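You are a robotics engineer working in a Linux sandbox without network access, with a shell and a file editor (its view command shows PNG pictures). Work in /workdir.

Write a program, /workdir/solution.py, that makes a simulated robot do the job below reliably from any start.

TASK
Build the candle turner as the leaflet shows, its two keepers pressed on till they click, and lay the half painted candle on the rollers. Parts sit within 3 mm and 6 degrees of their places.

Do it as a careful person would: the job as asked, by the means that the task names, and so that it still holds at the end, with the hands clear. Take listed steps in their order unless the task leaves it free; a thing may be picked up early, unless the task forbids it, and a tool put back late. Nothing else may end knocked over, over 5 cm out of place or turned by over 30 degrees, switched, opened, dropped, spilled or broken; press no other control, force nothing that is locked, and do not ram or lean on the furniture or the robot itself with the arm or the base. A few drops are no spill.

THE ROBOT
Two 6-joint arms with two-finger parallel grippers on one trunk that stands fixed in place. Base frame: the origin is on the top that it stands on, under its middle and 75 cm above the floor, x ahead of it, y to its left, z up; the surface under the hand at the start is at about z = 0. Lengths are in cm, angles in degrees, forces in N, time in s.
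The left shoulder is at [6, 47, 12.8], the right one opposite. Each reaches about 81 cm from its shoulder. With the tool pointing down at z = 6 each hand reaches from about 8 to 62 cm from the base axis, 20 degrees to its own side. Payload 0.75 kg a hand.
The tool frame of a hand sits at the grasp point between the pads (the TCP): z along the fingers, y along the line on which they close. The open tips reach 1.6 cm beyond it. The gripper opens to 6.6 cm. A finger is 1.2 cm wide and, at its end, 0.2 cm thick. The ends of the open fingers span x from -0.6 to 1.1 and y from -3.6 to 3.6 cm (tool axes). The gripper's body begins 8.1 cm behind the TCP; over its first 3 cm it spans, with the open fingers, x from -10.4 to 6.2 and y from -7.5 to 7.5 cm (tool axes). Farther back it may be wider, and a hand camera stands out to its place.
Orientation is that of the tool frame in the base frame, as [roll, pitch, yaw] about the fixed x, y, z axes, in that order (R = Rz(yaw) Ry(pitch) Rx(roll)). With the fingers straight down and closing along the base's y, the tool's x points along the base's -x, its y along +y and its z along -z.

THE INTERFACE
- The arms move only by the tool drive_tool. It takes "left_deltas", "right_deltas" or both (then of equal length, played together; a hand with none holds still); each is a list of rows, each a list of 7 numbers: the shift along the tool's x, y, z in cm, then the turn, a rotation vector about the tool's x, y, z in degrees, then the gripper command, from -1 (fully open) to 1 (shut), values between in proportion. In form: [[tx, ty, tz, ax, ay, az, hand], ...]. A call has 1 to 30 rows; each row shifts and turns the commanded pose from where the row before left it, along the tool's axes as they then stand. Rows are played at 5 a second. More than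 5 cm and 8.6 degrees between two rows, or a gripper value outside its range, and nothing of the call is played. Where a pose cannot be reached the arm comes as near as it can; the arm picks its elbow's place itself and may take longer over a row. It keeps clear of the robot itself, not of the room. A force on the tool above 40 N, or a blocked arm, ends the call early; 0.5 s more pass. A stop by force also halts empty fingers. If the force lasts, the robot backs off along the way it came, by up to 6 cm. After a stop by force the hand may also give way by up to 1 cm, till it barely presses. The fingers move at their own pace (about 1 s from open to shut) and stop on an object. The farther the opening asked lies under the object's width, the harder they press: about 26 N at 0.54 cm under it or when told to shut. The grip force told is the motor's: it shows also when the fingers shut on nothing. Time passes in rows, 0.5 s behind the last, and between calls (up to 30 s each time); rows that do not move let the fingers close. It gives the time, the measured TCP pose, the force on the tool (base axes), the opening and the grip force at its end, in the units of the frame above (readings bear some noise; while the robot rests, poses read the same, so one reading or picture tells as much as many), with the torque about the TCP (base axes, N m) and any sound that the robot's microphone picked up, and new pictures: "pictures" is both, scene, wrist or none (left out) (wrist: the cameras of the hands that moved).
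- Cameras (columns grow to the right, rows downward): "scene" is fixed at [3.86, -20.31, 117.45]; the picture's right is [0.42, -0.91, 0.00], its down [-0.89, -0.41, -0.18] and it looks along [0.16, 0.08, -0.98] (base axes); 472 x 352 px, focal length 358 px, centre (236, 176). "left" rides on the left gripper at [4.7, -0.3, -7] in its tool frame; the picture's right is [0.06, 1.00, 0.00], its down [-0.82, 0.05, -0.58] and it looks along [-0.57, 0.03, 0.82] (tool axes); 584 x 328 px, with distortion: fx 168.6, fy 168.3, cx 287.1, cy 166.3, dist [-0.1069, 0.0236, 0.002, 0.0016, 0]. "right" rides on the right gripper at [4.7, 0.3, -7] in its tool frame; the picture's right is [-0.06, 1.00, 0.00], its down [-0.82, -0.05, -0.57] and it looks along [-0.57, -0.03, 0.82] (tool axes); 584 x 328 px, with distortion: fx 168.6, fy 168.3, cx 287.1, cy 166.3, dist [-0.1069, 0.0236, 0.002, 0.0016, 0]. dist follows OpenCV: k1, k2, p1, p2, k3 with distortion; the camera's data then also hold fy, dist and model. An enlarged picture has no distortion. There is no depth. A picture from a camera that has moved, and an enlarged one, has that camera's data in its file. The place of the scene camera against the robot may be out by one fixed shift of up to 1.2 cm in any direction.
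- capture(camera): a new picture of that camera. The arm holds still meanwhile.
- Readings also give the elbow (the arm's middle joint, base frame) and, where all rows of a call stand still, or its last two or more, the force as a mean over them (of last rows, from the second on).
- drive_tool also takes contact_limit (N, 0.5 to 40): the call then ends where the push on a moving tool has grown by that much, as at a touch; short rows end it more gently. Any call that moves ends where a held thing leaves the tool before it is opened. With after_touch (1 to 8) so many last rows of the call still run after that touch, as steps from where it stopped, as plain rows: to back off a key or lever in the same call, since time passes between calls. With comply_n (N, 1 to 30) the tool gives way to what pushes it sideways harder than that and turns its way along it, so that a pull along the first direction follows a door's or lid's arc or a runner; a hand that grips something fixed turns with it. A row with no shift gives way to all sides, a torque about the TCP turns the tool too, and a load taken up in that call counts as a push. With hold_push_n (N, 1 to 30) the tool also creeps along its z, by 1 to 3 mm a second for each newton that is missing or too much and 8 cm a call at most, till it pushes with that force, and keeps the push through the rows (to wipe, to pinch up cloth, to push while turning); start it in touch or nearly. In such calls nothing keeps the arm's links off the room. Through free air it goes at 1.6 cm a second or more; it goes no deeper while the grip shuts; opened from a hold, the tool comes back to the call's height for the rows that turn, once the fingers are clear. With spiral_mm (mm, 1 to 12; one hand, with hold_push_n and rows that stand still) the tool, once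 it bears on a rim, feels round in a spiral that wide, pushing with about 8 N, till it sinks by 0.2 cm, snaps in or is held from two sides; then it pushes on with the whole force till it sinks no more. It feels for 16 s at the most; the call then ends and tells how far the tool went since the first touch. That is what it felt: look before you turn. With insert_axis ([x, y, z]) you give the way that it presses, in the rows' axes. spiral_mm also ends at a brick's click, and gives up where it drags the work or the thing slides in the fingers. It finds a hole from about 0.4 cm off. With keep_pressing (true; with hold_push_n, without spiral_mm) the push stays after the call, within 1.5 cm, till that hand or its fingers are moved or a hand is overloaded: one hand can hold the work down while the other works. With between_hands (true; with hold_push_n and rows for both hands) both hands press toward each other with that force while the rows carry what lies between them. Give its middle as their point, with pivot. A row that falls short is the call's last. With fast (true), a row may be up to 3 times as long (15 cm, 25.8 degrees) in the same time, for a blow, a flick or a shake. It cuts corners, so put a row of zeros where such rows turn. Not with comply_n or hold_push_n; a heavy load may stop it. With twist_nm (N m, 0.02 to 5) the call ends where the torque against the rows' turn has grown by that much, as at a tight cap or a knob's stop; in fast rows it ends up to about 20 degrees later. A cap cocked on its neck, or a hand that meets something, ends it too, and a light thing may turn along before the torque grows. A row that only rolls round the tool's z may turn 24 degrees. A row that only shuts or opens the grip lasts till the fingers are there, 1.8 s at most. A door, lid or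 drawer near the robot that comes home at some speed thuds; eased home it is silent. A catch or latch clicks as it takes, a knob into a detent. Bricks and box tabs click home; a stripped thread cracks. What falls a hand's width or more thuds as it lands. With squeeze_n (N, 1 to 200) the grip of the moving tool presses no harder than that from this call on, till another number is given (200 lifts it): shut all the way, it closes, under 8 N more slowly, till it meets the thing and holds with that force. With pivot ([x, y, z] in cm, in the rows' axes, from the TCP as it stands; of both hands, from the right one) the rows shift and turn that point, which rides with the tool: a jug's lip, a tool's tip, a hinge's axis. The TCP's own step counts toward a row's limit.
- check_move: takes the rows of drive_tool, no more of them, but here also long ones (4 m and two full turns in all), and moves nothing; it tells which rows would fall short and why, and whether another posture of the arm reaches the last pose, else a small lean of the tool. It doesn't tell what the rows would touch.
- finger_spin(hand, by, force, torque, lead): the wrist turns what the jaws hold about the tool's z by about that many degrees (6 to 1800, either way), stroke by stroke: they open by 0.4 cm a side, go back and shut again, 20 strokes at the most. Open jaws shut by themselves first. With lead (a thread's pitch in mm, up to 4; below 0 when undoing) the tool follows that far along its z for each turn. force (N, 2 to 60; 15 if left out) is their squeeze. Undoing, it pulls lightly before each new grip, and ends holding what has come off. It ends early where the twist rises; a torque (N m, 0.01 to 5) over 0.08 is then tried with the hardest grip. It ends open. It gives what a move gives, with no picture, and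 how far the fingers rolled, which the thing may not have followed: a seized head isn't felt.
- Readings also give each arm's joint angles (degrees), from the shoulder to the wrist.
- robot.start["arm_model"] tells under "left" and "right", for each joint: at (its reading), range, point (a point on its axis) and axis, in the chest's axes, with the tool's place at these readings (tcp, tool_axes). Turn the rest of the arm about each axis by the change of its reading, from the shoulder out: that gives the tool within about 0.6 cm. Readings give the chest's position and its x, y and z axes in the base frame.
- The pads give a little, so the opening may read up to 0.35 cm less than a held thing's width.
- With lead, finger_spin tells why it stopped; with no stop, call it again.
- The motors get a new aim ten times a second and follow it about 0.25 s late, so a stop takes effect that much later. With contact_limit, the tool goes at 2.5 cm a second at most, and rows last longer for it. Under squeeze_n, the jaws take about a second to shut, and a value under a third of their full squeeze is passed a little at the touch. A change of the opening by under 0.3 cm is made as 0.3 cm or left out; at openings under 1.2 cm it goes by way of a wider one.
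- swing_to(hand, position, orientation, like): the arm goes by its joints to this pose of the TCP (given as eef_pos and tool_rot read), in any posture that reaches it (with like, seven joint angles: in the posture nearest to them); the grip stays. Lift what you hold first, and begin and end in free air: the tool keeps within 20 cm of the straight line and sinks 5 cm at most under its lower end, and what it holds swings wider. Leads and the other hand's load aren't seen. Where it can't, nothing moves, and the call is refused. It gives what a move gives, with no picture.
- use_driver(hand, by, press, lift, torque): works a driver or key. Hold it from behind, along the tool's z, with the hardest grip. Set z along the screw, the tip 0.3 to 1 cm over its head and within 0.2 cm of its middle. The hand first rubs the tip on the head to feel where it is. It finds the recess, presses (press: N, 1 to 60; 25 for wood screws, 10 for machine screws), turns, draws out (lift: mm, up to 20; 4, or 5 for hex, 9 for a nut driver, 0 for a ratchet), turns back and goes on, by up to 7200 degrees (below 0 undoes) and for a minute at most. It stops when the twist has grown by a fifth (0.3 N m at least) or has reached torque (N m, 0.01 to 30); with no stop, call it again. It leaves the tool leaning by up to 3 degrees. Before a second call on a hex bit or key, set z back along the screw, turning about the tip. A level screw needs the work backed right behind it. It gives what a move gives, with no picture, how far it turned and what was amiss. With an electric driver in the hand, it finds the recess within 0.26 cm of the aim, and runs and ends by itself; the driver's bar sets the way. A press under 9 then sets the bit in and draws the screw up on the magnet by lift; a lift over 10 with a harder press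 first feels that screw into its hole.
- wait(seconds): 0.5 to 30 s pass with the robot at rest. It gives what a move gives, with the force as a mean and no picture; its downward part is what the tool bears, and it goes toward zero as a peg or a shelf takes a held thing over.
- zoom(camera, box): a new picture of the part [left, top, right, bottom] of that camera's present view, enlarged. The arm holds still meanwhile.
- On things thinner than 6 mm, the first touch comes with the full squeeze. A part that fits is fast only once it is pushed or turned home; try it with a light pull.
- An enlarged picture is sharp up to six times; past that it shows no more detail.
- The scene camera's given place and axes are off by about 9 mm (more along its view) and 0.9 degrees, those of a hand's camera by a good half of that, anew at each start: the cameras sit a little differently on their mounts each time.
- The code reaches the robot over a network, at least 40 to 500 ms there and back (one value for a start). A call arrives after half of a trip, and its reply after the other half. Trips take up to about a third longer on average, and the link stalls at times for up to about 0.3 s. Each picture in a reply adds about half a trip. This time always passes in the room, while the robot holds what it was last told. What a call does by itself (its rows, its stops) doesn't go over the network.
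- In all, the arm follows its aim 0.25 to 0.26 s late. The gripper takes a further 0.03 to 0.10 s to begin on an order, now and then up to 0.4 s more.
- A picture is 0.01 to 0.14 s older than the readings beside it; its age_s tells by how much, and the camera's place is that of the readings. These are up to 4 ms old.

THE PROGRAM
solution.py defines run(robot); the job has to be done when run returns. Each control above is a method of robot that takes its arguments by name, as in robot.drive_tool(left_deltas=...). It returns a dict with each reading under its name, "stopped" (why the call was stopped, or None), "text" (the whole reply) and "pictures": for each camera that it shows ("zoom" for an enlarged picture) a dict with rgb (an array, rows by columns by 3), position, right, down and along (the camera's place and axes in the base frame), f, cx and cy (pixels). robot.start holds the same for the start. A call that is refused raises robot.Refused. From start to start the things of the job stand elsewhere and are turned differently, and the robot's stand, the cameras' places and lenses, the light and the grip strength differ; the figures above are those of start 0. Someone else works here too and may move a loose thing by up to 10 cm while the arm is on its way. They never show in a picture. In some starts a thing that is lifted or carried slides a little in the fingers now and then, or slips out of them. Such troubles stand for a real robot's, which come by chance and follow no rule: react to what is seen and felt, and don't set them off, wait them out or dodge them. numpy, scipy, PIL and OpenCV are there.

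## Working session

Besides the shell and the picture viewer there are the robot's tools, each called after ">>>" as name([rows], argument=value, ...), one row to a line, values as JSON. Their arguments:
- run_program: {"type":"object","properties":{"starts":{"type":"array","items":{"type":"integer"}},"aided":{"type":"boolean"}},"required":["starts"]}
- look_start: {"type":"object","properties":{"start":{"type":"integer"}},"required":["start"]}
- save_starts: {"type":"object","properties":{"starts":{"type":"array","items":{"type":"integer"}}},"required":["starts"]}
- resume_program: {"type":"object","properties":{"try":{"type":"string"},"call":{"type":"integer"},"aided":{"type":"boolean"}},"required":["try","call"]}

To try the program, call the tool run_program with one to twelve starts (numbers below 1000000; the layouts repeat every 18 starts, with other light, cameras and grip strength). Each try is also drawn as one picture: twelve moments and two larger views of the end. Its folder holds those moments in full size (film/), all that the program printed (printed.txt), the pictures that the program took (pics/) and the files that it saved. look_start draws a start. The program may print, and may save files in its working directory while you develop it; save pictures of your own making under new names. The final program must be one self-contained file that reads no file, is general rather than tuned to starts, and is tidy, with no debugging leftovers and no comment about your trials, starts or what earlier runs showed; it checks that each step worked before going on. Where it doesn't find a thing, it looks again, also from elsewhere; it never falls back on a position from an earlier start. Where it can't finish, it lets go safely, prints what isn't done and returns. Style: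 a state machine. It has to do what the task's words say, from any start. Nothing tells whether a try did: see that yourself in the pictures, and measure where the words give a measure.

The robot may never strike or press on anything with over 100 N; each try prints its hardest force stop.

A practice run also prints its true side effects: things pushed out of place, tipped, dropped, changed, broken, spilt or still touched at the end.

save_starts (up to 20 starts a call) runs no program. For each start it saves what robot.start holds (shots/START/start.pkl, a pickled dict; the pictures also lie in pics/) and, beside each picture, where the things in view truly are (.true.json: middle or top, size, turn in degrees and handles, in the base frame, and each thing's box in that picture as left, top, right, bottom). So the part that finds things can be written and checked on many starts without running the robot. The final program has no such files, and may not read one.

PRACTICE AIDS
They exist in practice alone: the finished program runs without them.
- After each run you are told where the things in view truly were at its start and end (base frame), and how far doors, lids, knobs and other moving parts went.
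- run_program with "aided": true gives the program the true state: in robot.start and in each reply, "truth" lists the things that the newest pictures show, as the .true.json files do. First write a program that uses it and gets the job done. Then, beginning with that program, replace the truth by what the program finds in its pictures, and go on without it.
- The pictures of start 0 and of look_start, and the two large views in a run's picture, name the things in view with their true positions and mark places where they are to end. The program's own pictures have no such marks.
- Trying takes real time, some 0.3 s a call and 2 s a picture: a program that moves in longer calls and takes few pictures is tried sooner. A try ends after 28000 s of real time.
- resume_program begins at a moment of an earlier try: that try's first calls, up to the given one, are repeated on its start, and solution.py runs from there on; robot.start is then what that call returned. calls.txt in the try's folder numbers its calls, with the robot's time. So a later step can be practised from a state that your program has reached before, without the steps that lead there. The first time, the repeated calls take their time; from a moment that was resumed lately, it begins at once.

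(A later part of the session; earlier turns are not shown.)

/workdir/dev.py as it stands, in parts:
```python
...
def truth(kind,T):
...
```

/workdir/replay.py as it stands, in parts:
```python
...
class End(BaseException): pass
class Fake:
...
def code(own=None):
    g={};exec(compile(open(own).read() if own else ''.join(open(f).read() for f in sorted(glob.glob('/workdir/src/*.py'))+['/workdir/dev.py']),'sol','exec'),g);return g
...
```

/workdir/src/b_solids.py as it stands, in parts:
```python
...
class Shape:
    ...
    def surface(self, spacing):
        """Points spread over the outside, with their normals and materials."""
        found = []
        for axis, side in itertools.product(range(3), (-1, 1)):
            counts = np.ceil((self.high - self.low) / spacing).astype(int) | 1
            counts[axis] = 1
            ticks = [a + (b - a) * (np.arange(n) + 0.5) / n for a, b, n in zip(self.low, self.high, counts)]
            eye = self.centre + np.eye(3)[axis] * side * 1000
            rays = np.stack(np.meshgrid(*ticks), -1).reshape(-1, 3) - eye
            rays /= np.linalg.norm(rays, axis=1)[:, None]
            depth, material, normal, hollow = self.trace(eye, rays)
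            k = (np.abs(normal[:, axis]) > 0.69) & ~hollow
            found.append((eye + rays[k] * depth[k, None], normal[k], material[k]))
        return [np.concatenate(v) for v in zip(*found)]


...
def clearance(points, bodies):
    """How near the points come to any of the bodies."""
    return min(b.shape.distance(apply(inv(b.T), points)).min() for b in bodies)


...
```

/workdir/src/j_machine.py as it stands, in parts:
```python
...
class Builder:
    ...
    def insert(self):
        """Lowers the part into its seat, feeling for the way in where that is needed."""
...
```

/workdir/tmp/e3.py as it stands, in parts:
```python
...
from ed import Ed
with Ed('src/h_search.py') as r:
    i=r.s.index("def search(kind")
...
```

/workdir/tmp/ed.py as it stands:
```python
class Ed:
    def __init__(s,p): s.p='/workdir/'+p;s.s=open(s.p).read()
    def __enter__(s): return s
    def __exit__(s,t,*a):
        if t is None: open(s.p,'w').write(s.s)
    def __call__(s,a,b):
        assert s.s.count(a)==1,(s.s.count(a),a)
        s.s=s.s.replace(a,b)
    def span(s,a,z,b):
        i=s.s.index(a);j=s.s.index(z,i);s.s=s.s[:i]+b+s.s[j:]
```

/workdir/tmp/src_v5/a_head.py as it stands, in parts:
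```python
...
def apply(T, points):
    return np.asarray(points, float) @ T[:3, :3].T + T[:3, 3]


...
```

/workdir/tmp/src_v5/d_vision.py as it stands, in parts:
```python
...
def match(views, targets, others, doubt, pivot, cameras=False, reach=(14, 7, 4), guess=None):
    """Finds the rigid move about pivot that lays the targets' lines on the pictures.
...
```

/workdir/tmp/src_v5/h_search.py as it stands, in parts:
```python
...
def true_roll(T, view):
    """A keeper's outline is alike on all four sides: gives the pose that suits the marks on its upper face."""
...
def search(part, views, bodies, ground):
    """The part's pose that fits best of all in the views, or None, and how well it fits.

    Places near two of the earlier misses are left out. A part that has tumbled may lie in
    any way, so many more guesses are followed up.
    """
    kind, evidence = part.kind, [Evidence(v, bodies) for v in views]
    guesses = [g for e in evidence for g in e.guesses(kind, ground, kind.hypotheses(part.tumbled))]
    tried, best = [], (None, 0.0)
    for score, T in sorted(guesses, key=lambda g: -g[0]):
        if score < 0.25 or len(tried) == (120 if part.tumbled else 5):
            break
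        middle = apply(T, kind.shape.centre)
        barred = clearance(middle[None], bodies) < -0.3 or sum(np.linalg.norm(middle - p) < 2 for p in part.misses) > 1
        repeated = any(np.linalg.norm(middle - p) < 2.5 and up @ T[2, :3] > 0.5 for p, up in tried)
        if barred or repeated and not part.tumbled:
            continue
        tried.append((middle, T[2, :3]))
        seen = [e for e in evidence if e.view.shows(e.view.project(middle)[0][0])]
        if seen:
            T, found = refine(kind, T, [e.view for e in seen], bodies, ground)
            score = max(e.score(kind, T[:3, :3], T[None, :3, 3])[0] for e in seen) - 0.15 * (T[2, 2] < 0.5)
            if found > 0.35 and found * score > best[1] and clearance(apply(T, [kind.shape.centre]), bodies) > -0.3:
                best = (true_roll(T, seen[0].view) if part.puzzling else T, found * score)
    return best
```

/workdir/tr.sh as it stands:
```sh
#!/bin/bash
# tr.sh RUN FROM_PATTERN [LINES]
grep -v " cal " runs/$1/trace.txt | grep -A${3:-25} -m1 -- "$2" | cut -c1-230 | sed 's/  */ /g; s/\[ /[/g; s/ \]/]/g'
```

View /workdir/tmp/v.png

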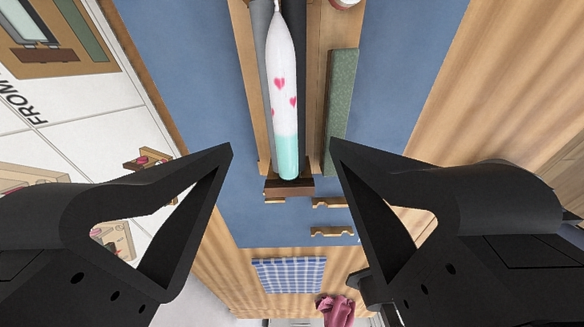

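>>> run_program(starts=[141,142,145,146,148,149], aided=true)

```text
start 141: the program ran to its end; ended at 654 s after 346 calls; force stops 0; side effects: turner pot on the floor; picture: runs/032_start141/film.png
truly, at the start (base frame, cm): end post middle [43.0, 6.0, 4.4], turned -90.0 degrees; end post middle [43.0, -29.0, 4.4], turned -90.0 degrees; plain roller middle [34.0, 12.5, 3.0], turned -180.0 degrees; drive roller middle [28.0, 12.1, 3.0], turned 180.0 degrees; hand rest middle [19.9, -11.9, 2.2], turned -132.0 degrees; half painted candle middle [34.0, -36.1, 2.8], turned 0.0 degrees; lacquer pot middle [10.7, -19.5, 1.8], turned 88.0 degrees; axle keeper middle [42.4, 18.4, 1.7], turned 41.0 degrees; axle keeper middle [51.0, -35.0, 1.7], turned 130.0 degrees; turner base middle [38.0, -11.5, 2.6], turned -90.0 degrees; turner kit board middle [38.5, -11.5, 1.5], turned -90.0 degrees; turner leaflet middle [67.0, -11.5, 13.3], turned -90.0 degrees
truly, at the end (base frame, cm): end post middle [39.4, -3.0, 5.0], turned 90.0 degrees; end post middle [39.5, -20.0, 5.0], turned -90.0 degrees; plain roller middle [40.5, -11.6, 6.6], turned 0.0 degrees; drive roller middle [38.3, -12.5, 6.6], turned -180.0 degrees; hand rest middle [33.9, -9.1, 4.2], turned -90.0 degrees; half painted candle middle [34.0, -36.1, 2.8], turned 0.0 degrees; axle keeper middle [39.4, -3.0, 8.5], turned -90.0 degrees; axle keeper middle [39.5, -20.0, 8.5], turned 90.0 degrees; tea towel middle [42.1, 50.0, 0.3], its own corners [[53.6, 66.7, 0.1], [53.1, 66.5, 0.3], [53.2, 65.9, 0.4], [53.2, 65.4, 0.6]], 26% lying open
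Not done: lacquer pot
Not done: candle
retries ['DROP drive roller 0.50', 'drive roller:find', 'DROP plain roller 0.00', 'plain roller:find', 'DROP hand rest 0.50', 'hand rest:find', 'DROP lacquer pot 0.85', 'lacquer pot:find', 'lacquer pot:choose', 'lacquer pot:choose', 'lacquer pot:choose', 'lacquer pot:choose']

start 142: the program ran to its end; ended at 484 s after 326 calls; force stops 0; side effects: none; picture: runs/032_start142/film.png
truly, at the start (base frame, cm): end post middle [43.0, 6.0, 4.4], turned -90.0 degrees; end post middle [43.0, -29.0, 4.4], turned -90.0 degrees; plain roller middle [34.1, 12.5, 3.0], turned 180.0 degrees; drive roller middle [28.0, 12.1, 3.0], turned 2.0 degrees; hand rest middle [21.8, -10.1, 2.4], turned 177.0 degrees; half painted candle middle [33.9, -36.1, 2.8], turned 0.0 degrees; lacquer pot middle [24.1, -41.2, 2.7], turned 141.0 degrees; axle keeper middle [40.2, 17.8, 1.7], turned 150.0 degrees; axle keeper middle [41.6, -45.5, 1.7], turned 1.0 degrees; tea towel middle [42.2, 50.0, 0.3], its own corners [[53.6, 66.7, 0.1], [53.1, 66.5, 0.3], [53.2, 65.8, 0.4], [53.2, 65.4, 0.6]], 26% lying open; turner base middle [38.0, -11.5, 2.6], turned -90.0 degrees; turner kit board middle [38.5, -11.5, 1.5], turned -90.0 degrees; turner leaflet middle [67.0, -11.5, 13.3], turned -90.0 degrees
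truly, at the end (base frame, cm): end post middle [39.5, -3.0, 5.0], turned 90.0 degrees; end post middle [39.5, -20.0, 5.0], turned -90.0 degrees; plain roller middle [40.6, -11.5, 6.6], turned 180.0 degrees; drive roller middle [38.4, -12.3, 6.6], turned 180.0 degrees; hand rest middle [33.9, -9.0, 4.2], turned -90.0 degrees; half painted candle middle [39.5, -11.8, 8.2], turned 0.0 degrees; lacquer pot middle [34.0, -20.3, 3.3], turned -85.0 degrees; axle keeper middle [39.5, -3.0, 8.5], turned 90.0 degrees; axle keeper middle [39.5, -20.0, 8.5], turned -90.0 degrees; tea towel middle [42.2, 50.0, 0.3], its own corners [[53.6, 66.7, 0.1], [53.1, 66.5, 0.3], [53.2, 65.8, 0.4], [53.2, 65.4, 0.6]], 26% lying open
retries ['DROP drive roller 0.85', 'drive roller:find', 'DROP hand rest 1.00', 'hand rest:check', 'DROP lacquer pot 0.30', 'lacquer pot:find']

start 145: the program ran to its end; ended at 682 s after 372 calls; force stops 0; side effects: none; picture: runs/032_start145/film.png
truly, at the start (base frame, cm): end post middle [43.0, 6.0, 4.4], turned -90.0 degrees; end post middle [43.0, -29.0, 4.4], turned -90.0 degrees; plain roller middle [34.0, 12.5, 3.0], turned -180.0 degrees; drive roller middle [28.0, 12.1, 3.0], turned 2.0 degrees; hand rest middle [23.7, -17.4, 2.4], turned 14.0 degrees; half painted candle middle [34.0, -36.1, 2.8], turned 0.0 degrees; lacquer pot middle [17.6, -26.5, 1.5], turned -89.0 degrees; axle keeper middle [45.5, 16.5, 1.7], turned 151.0 degrees; axle keeper middle [48.8, -40.7, 1.7], turned 102.0 degrees; turner base middle [38.0, -11.5, 2.6], turned -90.0 degrees; turner kit board middle [38.5, -11.5, 1.5], turned -90.0 degrees; turner leaflet middle [67.0, -11.5, 13.3], turned -90.0 degrees
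truly, at the end (base frame, cm): end post middle [39.6, -3.0, 5.0], turned 90.0 degrees; end post middle [39.6, -19.9, 5.0], turned -90.0 degrees; plain roller middle [40.7, -11.5, 6.6], turned -180.0 degrees; drive roller middle [38.5, -12.3, 6.6], turned 0.0 degrees; hand rest middle [34.1, -9.0, 4.2], turned 90.0 degrees; half painted candle middle [39.6, -11.8, 8.2], turned 0.0 degrees; lacquer pot middle [34.1, -20.2, 3.3], turned 27.0 degrees; axle keeper middle [39.6, -3.0, 8.5], turned -90.0 degrees; axle keeper middle [39.6, -19.9, 8.5], turned 90.0 degrees; tea towel middle [42.1, 50.0, 0.3], its own corners [[53.6, 66.7, 0.1], [53.1, 66.5, 0.3], [53.2, 65.9, 0.4], [53.2, 65.4, 0.6]], 26% lying open
retries ['right post:choose', 'left post:find', 'left post:find', 'left post:bring', 'DROP drive roller 0.85', 'drive roller:find', 'DROP hand rest 1.00', 'hand rest:check', 'hand rest:prepare', 'hand rest:choose', 'hand rest:choose', 'hand rest:bring']

start 146: the program ran to its end; ended at 568 s after 349 calls; force stops 0; side effects: none; picture: runs/032_start146/film.png
truly, at the start (base frame, cm): end post middle [43.0, 6.0, 4.4], turned -90.0 degrees; end post middle [43.0, -29.0, 4.4], turned -90.0 degrees; plain roller middle [34.0, 12.5, 3.0], turned -180.0 degrees; drive roller middle [28.0, 12.1, 3.0], turned 2.0 degrees; hand rest middle [11.3, -2.5, 1.5], turned 123.0 degrees; half painted candle middle [34.0, -36.1, 2.8], turned 0.0 degrees; lacquer pot middle [26.0, -2.9, 2.7], turned -64.0 degrees; axle keeper middle [45.9, 19.6, 1.7], turned 121.0 degrees; axle keeper middle [41.4, -41.4, 1.7], turned 93.0 degrees; turner base middle [38.0, -11.5, 2.6], turned -90.0 degrees; turner kit board middle [38.5, -11.5, 1.5],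 turned -90.0 degrees; turner leaflet middle [67.0, -11.5, 13.3], turned -90.0 degrees
truly, at the end (base frame, cm): end post middle [39.6, -3.0, 5.0], turned 90.0 degrees; end post middle [39.5, -20.0, 5.0], turned -90.0 degrees; plain roller middle [40.7, -11.5, 6.6], turned 180.0 degrees; drive roller middle [38.4, -12.5, 6.6], turned 180.0 degrees; hand rest middle [34.0, -9.0, 4.2], turned -90.0 degrees; half painted candle middle [39.6, -11.7, 8.2], turned 0.0 degrees; lacquer pot middle [34.1, -20.3, 3.3], turned 92.0 degrees; axle keeper middle [39.6, -3.0, 8.5], turned -90.0 degrees; axle keeper middle [39.5, -20.0, 8.5], turned 90.0 degrees; tea towel middle [42.1, 50.0, 0.3], its own corners [[53.6, 66.7, 0.1], [53.1, 66.5, 0.3], [53.2, 65.9, 0.4], [53.2, 65.4, 0.6]], 26% lying open
retries ['DROP drive roller 0.70', 'drive roller:find', 'DROP plain roller 0.50', 'left keeper:find', 'hand rest:bring', 'DROP lacquer pot 0.70', 'lacquer pot:find']

start 148: the program ran to its end; ended at 443 s after 322 calls; force stops 0; side effects: none; picture: runs/032_start148/film.png
truly, at the start (base frame, cm): end post middle [43.0, 1.0, 4.4], turned -90.0 degrees; end post middle [43.0, -34.0, 4.4], turned -90.0 degrees; plain roller middle [34.1, 7.5, 3.0], turned 180.0 degrees; drive roller middle [28.0, 7.1, 3.0], turned 2.0 degrees; hand rest middle [24.0, -19.7, 2.4], turned -135.0 degrees; half painted candle middle [33.9, -41.1, 2.8], turned 0.0 degrees; lacquer pot middle [23.3, -4.3, 2.7], turned -70.0 degrees; axle keeper middle [41.2, 10.7, 1.7], turned 139.0 degrees; axle keeper middle [52.5, -40.6, 1.7], turned 160.0 degrees; turner base middle [38.0, -16.5, 2.6], turned -90.0 degrees; turner kit board middle [38.5, -16.5, 1.5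], turned -90.0 degrees; turner leaflet middle [67.0, -16.5, 13.3], turned -90.0 degrees
truly, at the end (base frame, cm): end post middle [39.6, -7.9, 5.0], turned -90.0 degrees; end post middle [39.5, -25.0, 5.0], turned -90.0 degrees; plain roller middle [40.6, -16.5, 6.6], turned 180.0 degrees; drive roller middle [38.4, -17.4, 6.6], turned 180.0 degrees; hand rest middle [34.0, -14.0, 4.2], turned -90.0 degrees; half painted candle middle [39.5, -16.7, 8.2], turned 0.0 degrees; lacquer pot middle [34.0, -25.2, 3.3], turned -118.0 degrees; axle keeper middle [39.6, -7.9, 8.5], turned 90.0 degrees; axle keeper middle [39.5, -25.0, 8.5], turned 90.0 degrees; tea towel middle [42.2, 45.0, 0.3], its own corners [[53.6, 61.7, 0.1], [53.1, 61.5, 0.3], [53.2, 60.8, 0.4], [53.2, 60.4, 0.6]], 26% lying open
retries ['left post:bring', 'left post:bring', 'DROP drive roller 0.85', 'drive roller:find', 'DROP hand rest 0.00', 'hand rest:find', 'hand rest:bring', 'DROP lacquer pot 0.70', 'lacquer pot:find', 'DROP candle 1.00', 'candle:check']

start 149: the program ran to its end; ended at 764 s after 351 calls; force stops 0; side effects: none; picture: runs/032_start149/film.png
truly, at the start (base frame, cm): end post middle [43.0, 6.0, 4.4], turned -90.0 degrees; end post middle [43.0, -29.0, 4.4], turned -90.0 degrees; plain roller middle [34.1, 12.5, 3.0], turned 180.0 degrees; drive roller middle [28.0, 12.1, 3.0], turned 2.0 degrees; hand rest middle [14.9, -0.1, 1.5], turned 99.0 degrees; half painted candle middle [33.9, -36.1, 2.8], turned 0.0 degrees; lacquer pot middle [17.9, -13.7, 1.8], turned -153.0 degrees; axle keeper middle [50.1, 15.3, 1.7], turned -12.0 degrees; axle keeper middle [39.1, -35.1, 1.7], turned -34.0 degrees; turner base middle [38.0, -11.5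, 2.6], turned -90.0 degrees; turner kit board middle [38.5, -11.5, 1.5], turned -90.0 degrees; turner leaflet middle [66.9, -11.3, 13.3], turned -90.0 degrees
truly, at the end (base frame, cm): end post middle [39.6, -2.9, 5.0], turned 90.0 degrees; end post middle [39.6, -19.9, 5.0], turned -90.0 degrees; plain roller middle [40.7, -11.3, 6.6], turned 180.0 degrees; drive roller middle [38.5, -12.1, 6.6], turned 0.0 degrees; hand rest middle [34.0, -8.9, 4.2], turned 90.0 degrees; half painted candle middle [36.7, -16.3, 5.4], turned -26.0 degrees; lacquer pot middle [34.1, -20.3, 3.3], turned 161.0 degrees; axle keeper middle [39.6, -2.8, 8.5], turned 90.0 degrees; axle keeper middle [39.6, -19.9, 8.5], turned -90.0 degrees; tea towel middle [42.2, 50.0, 0.3], its own corners [[53.6, 66.7, 0.1], [53.1, 66.5, 0.3], [53.2, 65.8, 0.4], [53.2, 65.4, 0.6]], 26% lying open
Not done: candle
retries ['DROP plain roller 1.00', 'plain roller:check', 'hand rest:bring', 'DROP lacquer pot 0.00', 'lacquer pot:find', 'DROP candle 0.70', 'candle:check', 'candle:find', 'candle:find', 'candle:choose', 'candle:choose', 'candle:prepare', 'candle:find', 'candle:choose', 'candle:find', 'candle:find', 'candle:choose']
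```

```bash
cd /workdir && ./tr.sh 032_start149 "DROP candle" 90 | grep -v "base \|== choose" | cut -c1-170; ./tr.sh 032_start141 "DROP lacquer" 8
```

```text
259 492 DROP candle 0.7 [-0.22 -7.55 11.22] r[-0. 0. -0.]
260 494 grip w3.36 0.0
261 496 grip w2.14 24.6
262 499 ! stopped in row 6 (right hand): the held thing left the tool; the commanded pose is now the measured one
262 499 move r [1.4 0.8 13.2] [-0.12 0.03 0.09] [-0.2 0.1 0.1] w0.00 [-7. -8. -4.]
262 499 == recover candle 
262 499 miss 0.10 4.09 0.2 fit 0.90 ERR [2.69 4.58 6.91] z[8.8 5.] tilt 77
263 501 grip w6.60 0.1
264 504 move r [1.3 0.9 17.7] [-0.05 0.02 -0.57] [-0.3 0.3 -0.1] w6.60 [-7. -9. -5.]
265 505 == check candle 
266 505 miss 0.51 0.03 0.4 fit 0.25 ERR [3.26 4.83 2.85] z[4.7 1.] tilt 77
267 507 move r [-2.7 3.9 19.9] [-0.07 0.06 0.07] [0.1 -0.1 0.1] w6.60 [-10. -12. -6.]
268 507 miss 0.40 -0.02 0.4 fit 0.19 ERR [3.13 4.32 2.8] z[4.7 0.9] tilt 77
269 511 move r [2.3 -3.3 19.8] [-0.07 -0.18 -0.01] [-0.2 -0.1 0.2] w6.60 [12. 12. 4.]
270 511 miss 0.43 -0.22 0.2 fit 0.19 ERR [3.23 4.43 2.6] z[4.5 0.7] tilt 77
270 511 == find candle 
271 511 search half painted candle 0.62 [-15.55 30.04 2.01] r[0. 0. 172.] ERR [-14.25 34.84 -3.39] z[-1.5 -5.3] tilt 77
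271 511 == prepare candle 
271 511 plan right [-15.55 30.04 2.01] r[0. 0. 172.] tilt 23 w2.2 open 4.0 [-4. -24.6 2.75] r[0. 0. 0.]
271 511 == approach candle 
272 518 move r [-16.1 26.3 10.3] [-0.02 0.05 0.05] [0.2 0. 0.] w6.60 [-3. -11. -0.]
273 518 refine 0.40 [-0.19 0.09 -0.32] [-1.6 0.1 8.8] [-15.74 30.13 1.69] r[0. -3. -179.] ERR [-14.44 34.93 -3.71] z[-1.9 -5.4] tilt 77
274 520 grip w6.60 0.1
274 520 == find candle 
275 520 search half painted candle 0.00 None 
276 527 move r [-12.9 -40.6 25.1] [-0.03 -0.18 -0.05] [0.2 0.1 0.2] w6.60 [6. -2. 3.]
282 527 search half painted candle 1.08 [-1.49 -4.7 5.9] r[-13. 3. -21.] ERR [-0.19 0.1 0.5] z[0.8 -0.5] tilt 77
282 527 == prepare candle 
282 527 == find candle 
288 527 search half painted candle 1.06 [-1.5 -4.71 5.92] r[-14. 3. -22.] ERR [-0.2 0.09 0.52] z[0.7 -0.4] tilt 77
288 527 == prepare candle 
288 527 == find candle 
294 527 search half painted candle 0.76 [-2.11 -4.47 8.15] r[-20. 4. -23.] ERR [-0.81 0.33 2.75] z[2.2 2.3] tilt 77
294 527 == prepare candle 
294 527 plan right [-2.11 -4.47 8.15] r[-20. 4. -23.] tilt 8 w2.2 open 2.9 seat
294 527 == approach candle 
295 611 move r [-1.6 -3.4 16.1] [0.09 0.01 0.07] [0.2 -0.2 0.1] w6.60 [-7. -9. -4.]
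296 611 refine 0.50 [0.44 -0.46 -0.9] [-13.7 6.2 -1.5] [-1.68 -4.92 7.25] r[-35. 8. -24.] ERR [-0.38 -0.12 1.85] z[-0.2 3.1] tilt 77
296 611 == prepare candle 
296 611 plan right [-1.68 -4.92 7.25] r[-35. 8. -24.] tilt 15 w2.2 open 2.9 seat
296 611 == approach candle 
297 614 move r [-1.7 -4.9 15.8] [-0.04 0.03 0.03] [0.1 -0.2 0.1] w6.60 [-8. -8. -2.]
298 614 refine 0.58 [0.06 -0.01 -0.35] [-1.1 0.5 0.2] [-1.61 -4.93 6.9] r[-36. 8. -24.] ERR [-0.31 -0.13 1.5] z[-0.6 2.8] tilt 77
299 616 move r [-1.7 -5.1 10.8] [-0.12 -0.11 -0.13] [0. 0.1 -0.] w2.90 [1. 0. 4.]
300 616 refine 0.57 [0.11 0.11 -0.96] [5.4 -2.5 0.9] [-1.5 -4.82 5.94] r[-30. 6. -23.] ERR [-0.2 -0.02 0.54] z[-1. 1.3] tilt 77
301 620 move r [-1.9 -4.9 8.2] [-0.34 0.08 0.73] [0.2 -0.1 -0.2] w2.83 [1. 5. 7.]
301 620 == grasp candle 
302 622 move r [-1.8 -5. 11.5] [0.1 -0.1 -0.17] [-0.1 0.1 -0.] w2.90 [1. 1. -5.]
303 624 move r [-1.8 -5.1 13.9] [0. -0.07 -0.09] [-0.1 0.1 0.] w6.60 [1. 2. -6.]
303 624 == find candle 
304 624 search half painted candle 0.00 None 
305 629 move r [-12.9 -40.5 25.1] [-0.07 -0.1 -0.08] [-0.1 0. -0.2] w6.60 [6. -1. 3.]
311 629 search half painted candle 0.76 [-1.28 -6.1 3.77] r[14. -2. -14.] ERR [0.02 -1.3 -1.63] z[-0.7 -1.8] tilt 77
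311 629 == prepare candle 
311 629 == find candle 
312 660 move r [-2.1 -24. 20.1] [-0.11 0.05 0.08] [0.2 -0.2 -0.2] w6.60 [-3. -1. 0.]
313 660 search half painted candle 0.00 None 
314 663 move r [-4.1 0. 20.] [-0.07 0.01 0.04] [0.2 -0.2 -0.2] w6.60 [-8. -9. -4.]
315 663 search half painted candle 0.31 [-2.24 -5.48 6.95] r[12. -1. -14.] ERR [-0.94 -0.68 1.55] z[2.7 1.1] tilt 77
316 667 move r [-20. -8. 20.] [-0.02 0. -0.02] [0. -0.1 -0.] w6.60 [4. 8. 4.]
317 667 search half painted candle 0.09 [-16.28 31.13 2.01] r[8. 0. 6.] ERR [-14.98 35.93 -3.39] z[-1.9 -4.4] tilt 77
318 672 move r [-13.1 -40.4 25.1] [-0.31 -0.08 -0.06] [-0.2 0. 0.1] w6.60 [7. -1. 3.]
319 676 move l [-4.2 26.2 20.1] [-0.21 0.16 0.06] [-0.4 0.2 -0.1] w6.60 [-5. 7. -3.]
320 676 search half painted candle 0.96 [-2.43 -7.77 6.02] r[2. 15. 160.] ERR [-1.13 -2.97 0.62] z[1.9 -0.] tilt 77
320 676 == prepare candle 
320 676 plan right [-2.43 -7.77 6.02] r[2. 15. 160.] tilt 8 w2.2 open 3.4 seat
320 676 == approach candle 
321 685 move l [-12.2 63.3 24.9] [-0.07 0.07 -0.19] [0.1 0.1 -0.] w6.60 [6. 1. 3.]
322 689 move r [-3.5 -10.8 14.8] [-0.07 -0.03 0.03] [-0.1 0.1 -0.1] w6.60 [-7. -6. -1.]
323 689 refine 0.29 [-0.13 -0.64 0.2] [9.8 -3.1 3.4] [-2.55 -8.41 6.22] r[0. 0. 164.] ERR [-1.25 -3.61 0.82] z[2.7 -1.1] tilt 77
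324 691 grip w6.60 0.0
324 691 == find candle 
325 691 search half painted candle 0.00 None 
326 696 move r [-2.1 -24. 20.] [-0.12 -0.04 0.04] [0. -0.3 -0.1] w6.60 [6. 2. 0.]
327 696 search half painted candle 0.00 None 
328 700 move r [-4.1 0.1 20.1] [-0.13 0.09 0.11] [0.1 0.1 -0.] w6.60 [-6. -8. -5.]
329 700 search half painted candle 0.00 None 
330 704 move r [-19.9 -8.1 19.8] [0.05 -0.11 -0.16] [0.2 0.2 -0.1] w6.60 [5. 7. 4.]
331 704 search half painted candle 0.32 [-1.96 -7.54 6.12] r[-15. 2. -18.] ERR [-0.66 -2.74 0.72] z[0.8 -0.1] tilt 77
265 507 DROP lacquer pot 0.85 [-7.57 -8.85 5.13] r[-0. -0. -51.]
266 509 grip w4.20 0.0
267 511 ! heard: thud, thud
267 511 grip w0.00 19.1
267 511 == recover lacquer pot 
267 511 miss 3.53 3.64 0.3 fit 0.83 ERR [63.33 9.07 80.14] z[80.1 80.1] tilt 180
268 513 grip w6.59 0.1
269 515 move r [-7.2 -8.9 13.3] [0.09 -0.18 -0.08] [0.2 -0. -0.5] w6.59 [1. 0. -5.]
269 515 == find lacquer pot 
```

```bash
cd /workdir && ./tr.sh 032_start145 "take_stock" 75 | grep -v "base \|move " | cut -c1-170; echo; ./tr.sh 031_start145 "take_stock" 14 | cut -c1-170
```

```text
 8 10 == take_stock 
 14 10 search drive roller 1.65 [-10.03 24.55 3.] r[0. 0. 0.] ERR [-0.03 0.05 -0.] z[-0. -0.] tilt 90
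 14 10 search plain roller 1.94 [-3.92 24.04 2.86] r[-2. 0. -0.] ERR [0.08 0.04 -0.14] z[-0.4 0.] tilt 90
 14 10 search hand rest 2.09 [-14.35 -5.89 0.9] r[0. 1. 104.] ERR [-0.04 0.02 -0.] z[-0.1 0.1] tilt 0
 14 10 search half painted candle 1.99 [-4.07 -24.5 2.75] r[-0. 0. -0.] ERR [-0.07 0.1 -0.05] z[0. -0.1] tilt 90
 14 10 search end post 1.22 [5.02 -17.53 0.9] r[-0. -0. 0.] ERR [-0. -0.02 -0.05] z[-0. 0.] tilt 0
 14 10 search end post 0.91 [7.8 27.87 0.95] r[-9. -12. 61.] ERR [1.96 10.46 -0.1] z[-0.4 0.1] tilt 0
 14 10 search axle keeper 1.51 [10.74 -29.17 0.9] r[-0. 0. 12.] ERR [-0.06 0.03 -0.] z[-0. 0.] tilt 0
 14 10 search axle keeper 0.19 [4.82 17.6 1.72] r[11. 1. 2.] ERR [-2.66 -10.55 0.81] z[0.6 1.] tilt 0
 14 10 search lacquer pot 1.79 [-18.62 -14.97 1.49] r[-66. -68. 73.] ERR [-0.01 -0.03 0.1] z[0.7 -0.5] tilt 88
 14 10 == choose 
 14 10 == find right post 
 20 10 search axle keeper 0.11 [4.82 17.59 1.72] r[8. 1. 3.] ERR [-2.66 -10.51 0.81] z[0.7 1.] tilt 0
 22 34 mount True [0.69 0.96 0.96 0.96 0.56 0.55 0.55 0.45 0.43] [-0.15 0.3 0.5] [0.2 0.2 0.]
 29 44 search axle keeper 0.00 None 
 31 48 search axle keeper 0.00 None 
 33 51 search axle keeper 0.00 None 
 36 60 mount True [0.67 0.96 0.96 0.96 0.96 0.54 0.52 0.49 0.47] [-0.22 0.41 -0.] [-0.2 -0. -0.1]
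 43 71 search axle keeper 0.34 [9.65 16.39 0.9] r[0. -0. 153.] ERR [2.15 -11.61 -0.] z[-0. 0.] tilt 0
 45 74 search axle keeper 0.05 [8.94 17.03 1.36] r[24. 5. 4.] ERR [1.51 -11.29 0.39] z[-0. 0.8] tilt 0
 45 74 == choose right post 
 45 74 == prepare right post 
 45 74 plan right [5.02 -17.53 0.9] r[-0. -0. 0.] tilt 0 w1.4 open 3.2 seat
 45 74 == approach right post 
 48 82 refine 0.80 [0. 0.03 -0.] [0.2 0.1 -0.3] [5.01 -17.49 0.9] r[0. -0. -0.] ERR [0. 0.01 -0.05] z[-0. 0.] tilt 0
 50 85 refine 0.71 [0.01 -0.01 0.] [-0. 0.1 0.1] [5.01 -17.5 0.9] r[0. -0. -0.] ERR [0.01 0. -0.05] z[-0. 0.] tilt 0
 51 87 == grasp right post 
 52 89 grip w1.29 27.1
 53 91 == bring right post 
 56 94 load 0.61 [-0.01 -0.01 -0.07] [-0.3 -0.3 0.1] vs target [-0.02 -5.56 3.08] [0.2 -0.1 -0.1] ERR [-0.02 -0.06 0.12] z[0.1 0.1] tilt 1
 57 98 == line_up right post 
 58 98 load 0.53 [0. -0. 0.] [-0. -0. -0.] vs target [-0.05 -0.06 2.18] [0.1 -0.1 -0.2] ERR [0.04 -0.07 0.12] z[0.1 0.1] tilt 0
 59 101 == insert right post 
 63 105 load 0.50 [0. 0.01 0.] [0. -0. 0.] vs target [0.01 -0. 0.06] [-0. -0.2 -0.2] ERR [0. -0.01 0.11] z[0. 0.1] tilt 0
 63 105 miss 0.00 0.06 0.3 fit 0.52 ERR [-0.01 -0. 0.11] z[0.1 0.1] tilt 0
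 64 108 grip w3.00 0.1
 66 113 == check right post 
 67 113 miss 0.07 -0.01 1.5 fit 0.70 ERR [0.05 0.05 -0.06] z[-0.1 0.] tilt 0
 67 113 == choose right post 
 67 113 == prepare left post 
 67 113 plan left [7.8 27.87 0.95] r[-9. -12. 61.] tilt 13 w1.4 open 3.2 [-13. 8. 0.9] r[0. 0. 120.]
 67 113 == approach left post 
 70 124 refine 0.13 [-0.6 0.83 -0.25] [-15.7 -10.3 -1.3] [7.76 27.79 1.06] r[-29. -13. 60.] ERR [1.36 11.29 -0.35] z[-0.4 -0.5] tilt 0
 71 126 grip w6.61 0.1
 71 126 == find left post 

 8 10 == take_stock 
 14 10 search drive roller 1.67 [-10.03 24.55 3.] r[0. 0. 0.] ERR [-0.03 0.05 -0.] z[-0. -0.] tilt 90
 14 10 search plain roller 1.88 [-3.92 24.04 2.86] r[-2. 0. -0.] ERR [0.08 0.04 -0.14] z[-0.4 0.] tilt 90
 14 10 search hand rest 2.24 [-14.35 -5.89 0.9] r[0. 1. 104.] ERR [-0.04 0.02 -0.] z[-0.1 0.1] tilt 0
 14 10 search half painted candle 1.99 [-4.07 -24.5 2.75] r[-0. 0. -0.] ERR [-0.07 0.1 -0.05] z[0. -0.1] tilt 90
 14 10 search end post 1.18 [5.02 -17.53 0.9] r[-0. -0. 0.] ERR [-0. -0.02 -0.05] z[-0. 0.] tilt 0
 14 10 search end post 1.05 [5.03 17.52 0.9] r[0. -0. 0.] ERR [0.02 0.01 -0.05] z[-0. 0.] tilt 0
 14 10 search axle keeper 1.75 [7.48 28.02 0.9] r[-0. -0. 61.] ERR [-0.02 0.02 -0.] z[-0. 0.] tilt 0
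 14 10 search axle keeper 1.68 [10.74 -29.17 0.9] r[-0. 0. 12.] ERR [-0.06 0.03 -0.] z[-0. 0.] tilt 0
 14 10 search lacquer pot 1.88 [-18.62 -14.97 1.49] r[-66. -68. 73.] ERR [-0.01 -0.03 0.1] z[0.7 -0.5] tilt 88
 14 10 == choose 
 14 10 == prepare right post 
 14 10 plan right [5.02 -17.53 0.9] r[-0. -0. 0.] tilt 0 w1.4 open 3.2 seat
 14 10 == approach right post 
 15 29 move r [-6. -10. 16.1] [-0.01 -0.05 0.12] [-0.2 0.2 0.1] w6.61 [-6. -6. -2.]
```

```bash
cd /workdir && cat replay.py; ls tmp/*.py | tr '\n' ' '; cat tmp/t6.py
```

```text
"""python3 replay.py RUN_DIR [upto]: replays a run's replies to the present code, in tmp/replay."""
import sys,os,glob,pickle,shutil,numpy as np
from PIL import Image
class End(BaseException): pass
class Fake:
    class Refused(Exception): pass
    def __init__(s,d,upto=10**9):
        s.d=os.path.abspath(d);s.log=pickle.load(open(d+'/log.pkl','rb'))[0];s.i=0;s.upto=upto;s.files=dict(zip([i for i,l in enumerate(s.log) if l[0]=='zoom'],sorted(glob.glob(s.d+'/pics/*_zoom.png'),key=lambda f:int(os.path.basename(f).split('_')[0]))));s.start=s.fill(0)
    def fill(s,i):
        r=dict(s.log[i][2]);r['pictures']={k:dict(p,rgb=np.array(Image.open(s.files[i] if i else '%s/pics/000_%s.png'%(s.d,k)).convert('RGB'))) for k,p in r['pictures'].items()};return r
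    def __getattr__(s,name):
        def call(**k):
            s.i+=1
            if s.i>=min(len(s.log),s.upto) or s.log[s.i][0]!=name: raise End('call %d: %s'%(s.i,name))
            if isinstance(s.log[s.i][2],str): raise s.Refused(s.log[s.i][2])
            return s.fill(s.i)
        return call
def code(own=None):
    g={};exec(compile(open(own).read() if own else ''.join(open(f).read() for f in sorted(glob.glob('/workdir/src/*.py'))+['/workdir/dev.py']),'sol','exec'),g);return g
if __name__=='__main__':
    r=Fake(sys.argv[1],int(sys.argv[2]) if len(sys.argv)>2 else 10**9);g=code()
    shutil.rmtree('/workdir/tmp/replay',ignore_errors=True);os.makedirs('/workdir/tmp/replay');os.chdir('/workdir/tmp/replay')
    try: g['run'](r)
    except End as e: print('ended',e)
tmp/at.py tmp/bench.py tmp/cfg.py tmp/ds.py tmp/e1.py tmp/e2.py tmp/e3.py tmp/e4.py tmp/e5.py tmp/ed.py tmp/keepers.py tmp/lag.py tmp/lagdata.py tmp/leaf.py tmp/loads.py tmp/loadstat.py tmp/mkbench.py tmp/plantest.py tmp/sdbg.py tmp/sol_backup.py tmp/stat_ins.py tmp/t1.py tmp/t10.py tmp/t11.py tmp/t12.py tmp/t13.py tmp/t14.py tmp/t15.py tmp/t16.py tmp/t2.py tmp/t3.py tmp/t4.py tmp/t5.py tmp/t6.py tmp/t7.py tmp/t8.py tmp/t9.py tmp/t_bias.py tmp/t_crop.py tmp/t_groove.py tmp/t_groove2.py tmp/t_kit.py tmp/t_post.py tmp/t_rest.py tmp/t_roll.py tmp/t_roll2.py tmp/t_roll3.py tmp/t_roll4.py tmp/t_roll5.py tmp/t_show.py tmp/t_slides.py tmp/tail_cm.py tmp/tail_drop.py tmp/tail_pot.py tmp/tail_scout.py exec(open('/workdir/tmp/ds.py').read())
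import time
mode=sys.argv[1];ns=[int(a) for a in sys.argv[2:]] or range(18)
if 'nobed' in mode:
    og=Evidence.guesses
    Evidence.guesses=lambda s,k,*a: og(s,k,*a)[len(k.beds):]
for n in ns:
    B=truth(n)[0];vs=views(n)[:6];W=[*KITB,Body(STAND,pose(-B))];t0=time.time()
    ev=[Evidence(v,W) for v in vs];got=[];line=[]
    for st in sorted(leaflet(),key=lambda s:-s.kind.shape.size):
        k=st.kind;taken=[apply(T,k.shape.centre) for kk,T in got if kk is k and T is not None]
        T=search(k,ev,W+[Body(kk.shape,T) for kk,T in got if T is not None],GROUND,k.hypotheses('tumble' in mode));got.append((k,T))
        if T is None: line.append('MISS '+st.name);continue
        tt=min((t for kk,t in world(n) if kk is k),key=lambda t:np.linalg.norm(gap(t,T,k.shape.centre)[:3]))
        e=np.linalg.norm(gap(tt,T,k.shape.centre)[:3]);a=min(angle(S,T) for S in k.alike(tt)) if k.spin is None else np.degrees(np.arccos(min(1,(abs if k.twin else float)((T[:3,:3]@k.spin)@(tt[:3,:3]@k.spin)))))
        if e>.4 or a>5: line.append('%s %.1f %.0f'%(st.name,e,a))
    print(n,'%.1fs'%(time.time()-t0),line)
```

```bash
cd /workdir && cat > tmp/t_stock.py <<'EOF'
"""replays take_stock of many runs with the present code; prints errors vs truth. usage: t_stock.py [-v] RUNS"""
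import sys,os,re,glob,numpy as np
sys.path.insert(0,'/workdir')
import replay
V='-v' in sys.argv
runs=[a for a in sys.argv[1:] if a[0]!='-']
g=replay.code();g['SNAP']=False
if '-even' in sys.argv:
    src=''.join(open(f).read() for f in sorted(glob.glob('/workdir/src/*.py'))+['/workdir/dev.py']).replace('.astype(int) | 1','.astype(int)')
    g={};exec(compile(src,'sol','exec'),g)
os.makedirs('/workdir/tmp/replay',exist_ok=True)
def stop(s): raise replay.End('choose')
g['Builder'].choose=stop
if V:
    rf=g['refine']
    def r2(kind,T,views,*a,**k):
        r=rf(kind,T,views,*a,**k);g['say']('     cand',g['pdesc'](T),'->',g['pdesc'](r[0]),'%.2f'%r[1]);return r
    g['refine']=r2
for d in runs:
    os.chdir('/workdir');f=replay.Fake(d);os.chdir('/workdir/tmp/replay');g['_out'].clear()
    try: g['run'](f)
    except replay.End: pass
    if V: print('\n'.join(l[:170] for l in g['_out'] if 'search' in l or 'cand' in l));continue
    o=[]
    for l in g['_out']:
        m=re.search(r'search (\D+) ([-\d.]+) (None|.*ERR \[(.*?)\])',l)
        if m:
            q=float(m[2]);e=np.linalg.norm([float(x) for x in m[4].split()]) if m[4] else 0
            o.append('%s%.2f%s'%(m[1].split()[-1][0],q,'!%.1f'%e if e>0.6 else ''))
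    print(d[5:],' '.join(o),flush=True)
EOF
OMP_NUM_THREADS=1 python3 tmp/t_stock.py -v runs/032_start145 | sed -n '/painted/,/keeper/p' | sed 's/  */ /g'; OMP_NUM_THREADS=1 python3 tmp/t_stock.py -even runs/032_start145 runs/031_start145;  OMP_NUM_THREADS=1 python3 tmp/t_stock.py runs/032_start145 runs/031_start145
```

```text
 14 10 search half painted candle 1.99 [ -4.07 -24.5 2.75] r[-0. 0. -0.] ERR [-0.07 0.1 -0.05] z[ 0. -0.1] tilt 90
 14 10 cand [ 5. -17.5 0.9] r[0. 0. 0.] -> [ 5.02 -17.53 0.9 ] r[-0. -0. 0.] 0.83
 14 10 cand [ 5. 17.5 0.9] r[0. 0. 0.] -> [ 5.03 17.52 0.9 ] r[ 0. -0. -0.] 0.83
 14 10 cand [ 7.55 28.1 0.9 ] r[ 0. 0. 45.] -> [ 7.8 27.87 0.95] r[ -9. -12. 61.] 0.41
 14 10 cand [ 7.59 17.49 0.9 ] r[0. 0. 0.] -> [ 7.14 17.43 0.9 ] r[-0. -0. -1.] 0.31
 14 10 cand [-20.05 -14.88 0. ] r[0. 0. 0.] -> [-19.85 -15.31 0. ] r[ 0. -0. 9.] 0.19
 14 10 search end post 1.22 [ 5.02 -17.53 0.9 ] r[-0. -0. 0.] ERR [-0. -0.02 -0.05] z[-0. 0.] tilt 0
 14 10 cand [ 5. 17.5 0.9] r[0. 0. 0.] -> [ 5.03 17.52 0.9 ] r[ 0. -0. -0.] 0.83
 14 10 cand [ 7.55 28.1 0.9 ] r[ 0. 0. 45.] -> [ 7.8 27.87 0.95] r[ -9. -12. 61.] 0.41
 14 10 cand [ 11.1 -28.93 0.9 ] r[0. 0. 0.] -> [ 10.76 -29.49 1.02] r[-13. -6. 13.] 0.35
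 14 10 cand [ 7.6 17.43 0.9 ] r[0. 0. 0.] -> [ 7.13 17.43 0.9 ] r[-0. -0. -0.] 0.33
 14 10 cand [-20.05 -14.88 0. ] r[0. 0. 0.] -> [-19.85 -15.31 0. ] r[ 0. -0. 9.] 0.19
 14 10 search end post 0.91 [ 7.8 27.87 0.95] r[ -9. -12. 61.] ERR [ 1.96 10.46 -0.1 ] z[-0.4 0.1] tilt 0
 14 10 cand [ 10.46 -29.24 0.9 ] r[ 0. 0. 15.] -> [ 10.74 -29.17 0.9 ] r[-0. 0. 12.] 0.86
 14 10 cand [ 5.57 17.33 1.7 ] r[ 0. 0. 15.] -> [ 4.82 17.6 1.72] r[11. 1. 2.] 0.53
 14 10 search axle keeper 1.51 [ 10.74 -29.17 0.9 ] r[-0. 0. 12.] ERR [-0.06 0.03 -0. ] z[-0. 0.] tilt 0
retries []
032_start145 r1.67 r1.87 r2.24 c1.99 p1.18 p1.07 k1.74 k1.67 p1.88
retries []
031_start145 r1.67 r1.88 r2.24 c1.99 p1.18 p1.05 k1.75 k1.68 p1.88
retries []
032_start145 r1.65 r1.94 r2.09 c1.99 p1.22 p0.91!10.6 k1.51 k0.19!10.9 p1.79
retries []
031_start145 r1.65 r1.94 r2.09 c1.99 p1.22 p0.88 k1.58 k1.51 p1.79
```

```bash
cd /workdir && cat > tmp/e1.py <<'EOF'
import sys; sys.path.insert(0,'tmp')
from ed import Ed
with Ed('src/h_search.py') as r:
    r("tried, best = [], (None, 0.0)\n","tried, fits = [], [(None, 0.0, 0.0, None)]\n")
    r.span("            if found > 0.35 and found * score > best[1]","\n\n",'''            if found > 0.35 and clearance(apply(T, [kind.shape.centre]), bodies) > -0.3:
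                fits.append((T, found, score, seen[0].view))
    T, found, score, view = max(fits, key=lambda f: f[1] ** 2 * f[2])
    return true_roll(T, view) if view and part.puzzling else T, found * score''')
EOF
python3 tmp/e1.py; tail -32 src/h_search.py; R=$(ls -d runs/023_* runs/025_* runs/026_* runs/030_* runs/031_* runs/032_*); echo $R | wc -w
(OMP_NUM_THREADS=1 python3 tmp/t_stock.py $R 2>&1 | grep -v retries > tmp/stock_odd.txt &) ; OMP_NUM_THREADS=1 timeout 560 python3 tmp/t_stock.py -even $R 2>&1 | grep -v retries > tmp/stock_even.txt; wc -l tmp/stock_*.txt
```

```text
    centre = pose(KEEPER.shape.centre)
    return max((T @ centre @ pose(R=turn(EX, a)) @ inv(centre) for a in range(0, 360, 90)), key=showing)


def search(part, views, bodies, ground):
    """The part's pose that fits best of all in the views, or None, and how well it fits.

    Places near two of the earlier misses are left out. A part that has tumbled may lie in
    any way, so many more guesses are followed up.
    """
    kind, evidence = part.kind, [Evidence(v, bodies) for v in views]
    guesses = [g for e in evidence for g in e.guesses(kind, ground, kind.hypotheses(part.tumbled))]
    tried, fits = [], [(None, 0.0, 0.0, None)]
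    for score, T in sorted(guesses, key=lambda g: -g[0]):
        if score < 0.25 or len(tried) == (120 if part.tumbled else 5):
            break
        middle = apply(T, kind.shape.centre)
        barred = clearance(middle[None], bodies) < -0.3 or sum(np.linalg.norm(middle - p) < 2 for p in part.misses) > 1
        repeated = any(np.linalg.norm(middle - p) < 2.5 and up @ T[2, :3] > 0.5 for p, up in tried)
        if barred or repeated and not part.tumbled:
            continue
        tried.append((middle, T[2, :3]))
        seen = [e for e in evidence if e.view.shows(e.view.project(middle)[0][0])]
        if seen:
            T, found = refine(kind, T, [e.view for e in seen], bodies, ground)
            score = max(e.score(kind, T[:3, :3], T[None, :3, 3])[0] for e in seen) - 0.15 * (T[2, 2] < 0.5)
            if found > 0.35 and clearance(apply(T, [kind.shape.centre]), bodies) > -0.3:
                fits.append((T, found, score, seen[0].view))
    T, found, score, view = max(fits, key=lambda f: f[1] ** 2 * f[2])
    return true_roll(T, view) if view and part.puzzling else T, found * score


56
  42 tmp/stock_even.txt
   0 tmp/stock_odd.txt
  42 total
```

```bash
cd /workdir && sleep 200; wc -l tmp/stock_*.txt; python3 - <<'EOF'
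import re,numpy as np
for f in ('even','odd'):
    L=[l.split() for l in open('tmp/stock_%s.txt'%f)]
    print(f,len(L))
    q=np.array([[float(re.match(r'\D([-\d.]+)',x)[1]) for x in l[1:]] for l in L if len(l)==10])
    print(' min',q.min(0),'\n med',np.median(q,0))
    for l in L:
        if len(l)!=10 or any('!' in x or float(re.match(r'\D([-\d.]+)',x)[1])<0.6 for x in l[1:]): print('  ',' '.join(l))
EOF
```

```text
  42 tmp/stock_even.txt
  56 tmp/stock_odd.txt
  98 total
even 42
 min [0.   0.   1.39 1.63 1.01 0.03 0.   0.   0.  ] 
 med [1.885 1.91  2.045 1.97  1.32  1.11  1.93  1.72  1.885]
   023_start83 r0.36!25.2 r0.48!28.6 r1.39 c1.77 p1.15 p0.71!5.6 k0.00 k0.00 p1.72
   025_start107 r1.74 r1.63 r1.40 c1.63 p1.07 p0.03!28.2 k1.93 k0.10!31.8 p0.00
   026_start120 r0.00 r0.62!41.5 r1.69 c1.93 p1.08 p0.23!32.8 k1.73 k1.20 p1.08!39.3
   030_start137 r0.00 r0.00 r1.90 c1.73!0.8 p1.08 p1.02 k1.76 k0.00 p2.08!2.0
odd 56
 min [0. 0. 0. 0. 0. 0. 0. 0. 0.] 
 med [1.825 1.96  1.93  1.95  1.1   0.89  1.78  1.55  1.84 ]
   023_start78 r1.98 r2.01 r2.22 c1.88 p0.94 p0.91!1.4 k1.90 k1.67 p1.64
   023_start83 r0.00 r0.28!29.9 r1.27 c1.77 p0.88!5.6 p0.69 k0.00 k0.00 p1.72!2.1
   023_start88 r1.69 r1.93 r1.90 c1.84 p1.04 p0.91!0.7 k1.75 k1.54 p2.08
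   025_start101 r1.73 r2.03 r1.90 c1.79 p0.92 p0.00 k2.03 k0.81 p2.02
   025_start102 r1.91 r2.05 r2.36 c1.97 p0.87 p0.00!27.3 k1.90 k1.65 p1.50
   025_start105 r1.85 r2.02 r2.37 c1.98 p0.89 p0.23!1.3 k1.89 k1.80 p1.83
   025_start107 r1.84 r1.67 r1.19 c1.63 p1.06 p0.00 k1.85 k0.05!36.0 p0.00
   025_start108 r1.76 r1.89 r1.95 c1.83 p0.78 p0.57!0.7 k1.61!1.0 k1.46 p1.66
   026_start115 r1.89 r1.95 r1.81 c1.93 p1.16 p0.85!0.6 k2.03 k1.66 p1.71
   026_start120 r0.00 r0.00 r1.52 c1.93 p0.92!3.0 p0.11!34.3 k1.84 k0.82!0.6 p0.72
   030_start128 r1.83 r1.89 r1.14!3.1 c1.88 p1.34 p1.00 k2.02 k1.57 p1.79
   030_start136 r1.58 r2.04 r1.83 c1.76 p0.92 p0.73!0.7 k1.84 k1.36 p1.87
   030_start137 r0.00 r0.00 r1.93 c1.73!0.8 p0.95 p0.94 k1.74 k0.00 p2.02!2.0
   031_start140 r2.00 r1.96 r1.77 c1.91 p1.05 p0.74!0.7 k1.82 k1.65 p1.88
   031_start141 r1.81 r1.92 r1.56 c1.89 p1.12 p0.89!0.6 k1.69 k1.41 p1.71
   031_start142 r1.62 r1.72 r0.00 c1.95 p1.02 p0.30 k1.70 k1.12 p2.10
   031_start146 r1.82 r1.78 r1.64 c0.45 p1.19 p0.03!28.9 k1.58 k0.00 p2.05
   032_start141 r1.81 r1.94 r1.57 c1.89 p1.12 p0.89!0.6 k1.70 k1.41 p1.71
   032_start142 r1.52 r1.74 r0.00 c1.94 p1.02 p0.31 k1.54 k1.12 p2.11
   032_start146 r1.82 r1.77 r1.65 c0.45 p1.18 p0.00!25.9 k1.58 k0.00 p2.03
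   032_start148 r0.00 r0.00 r0.00 c0.00 p0.00 p0.00 k0.00 k0.00 p0.00
   032_start149 r1.90 r1.97 r2.27 c1.96 p1.01 p1.23!0.7 k1.62 k1.54 p2.15
```

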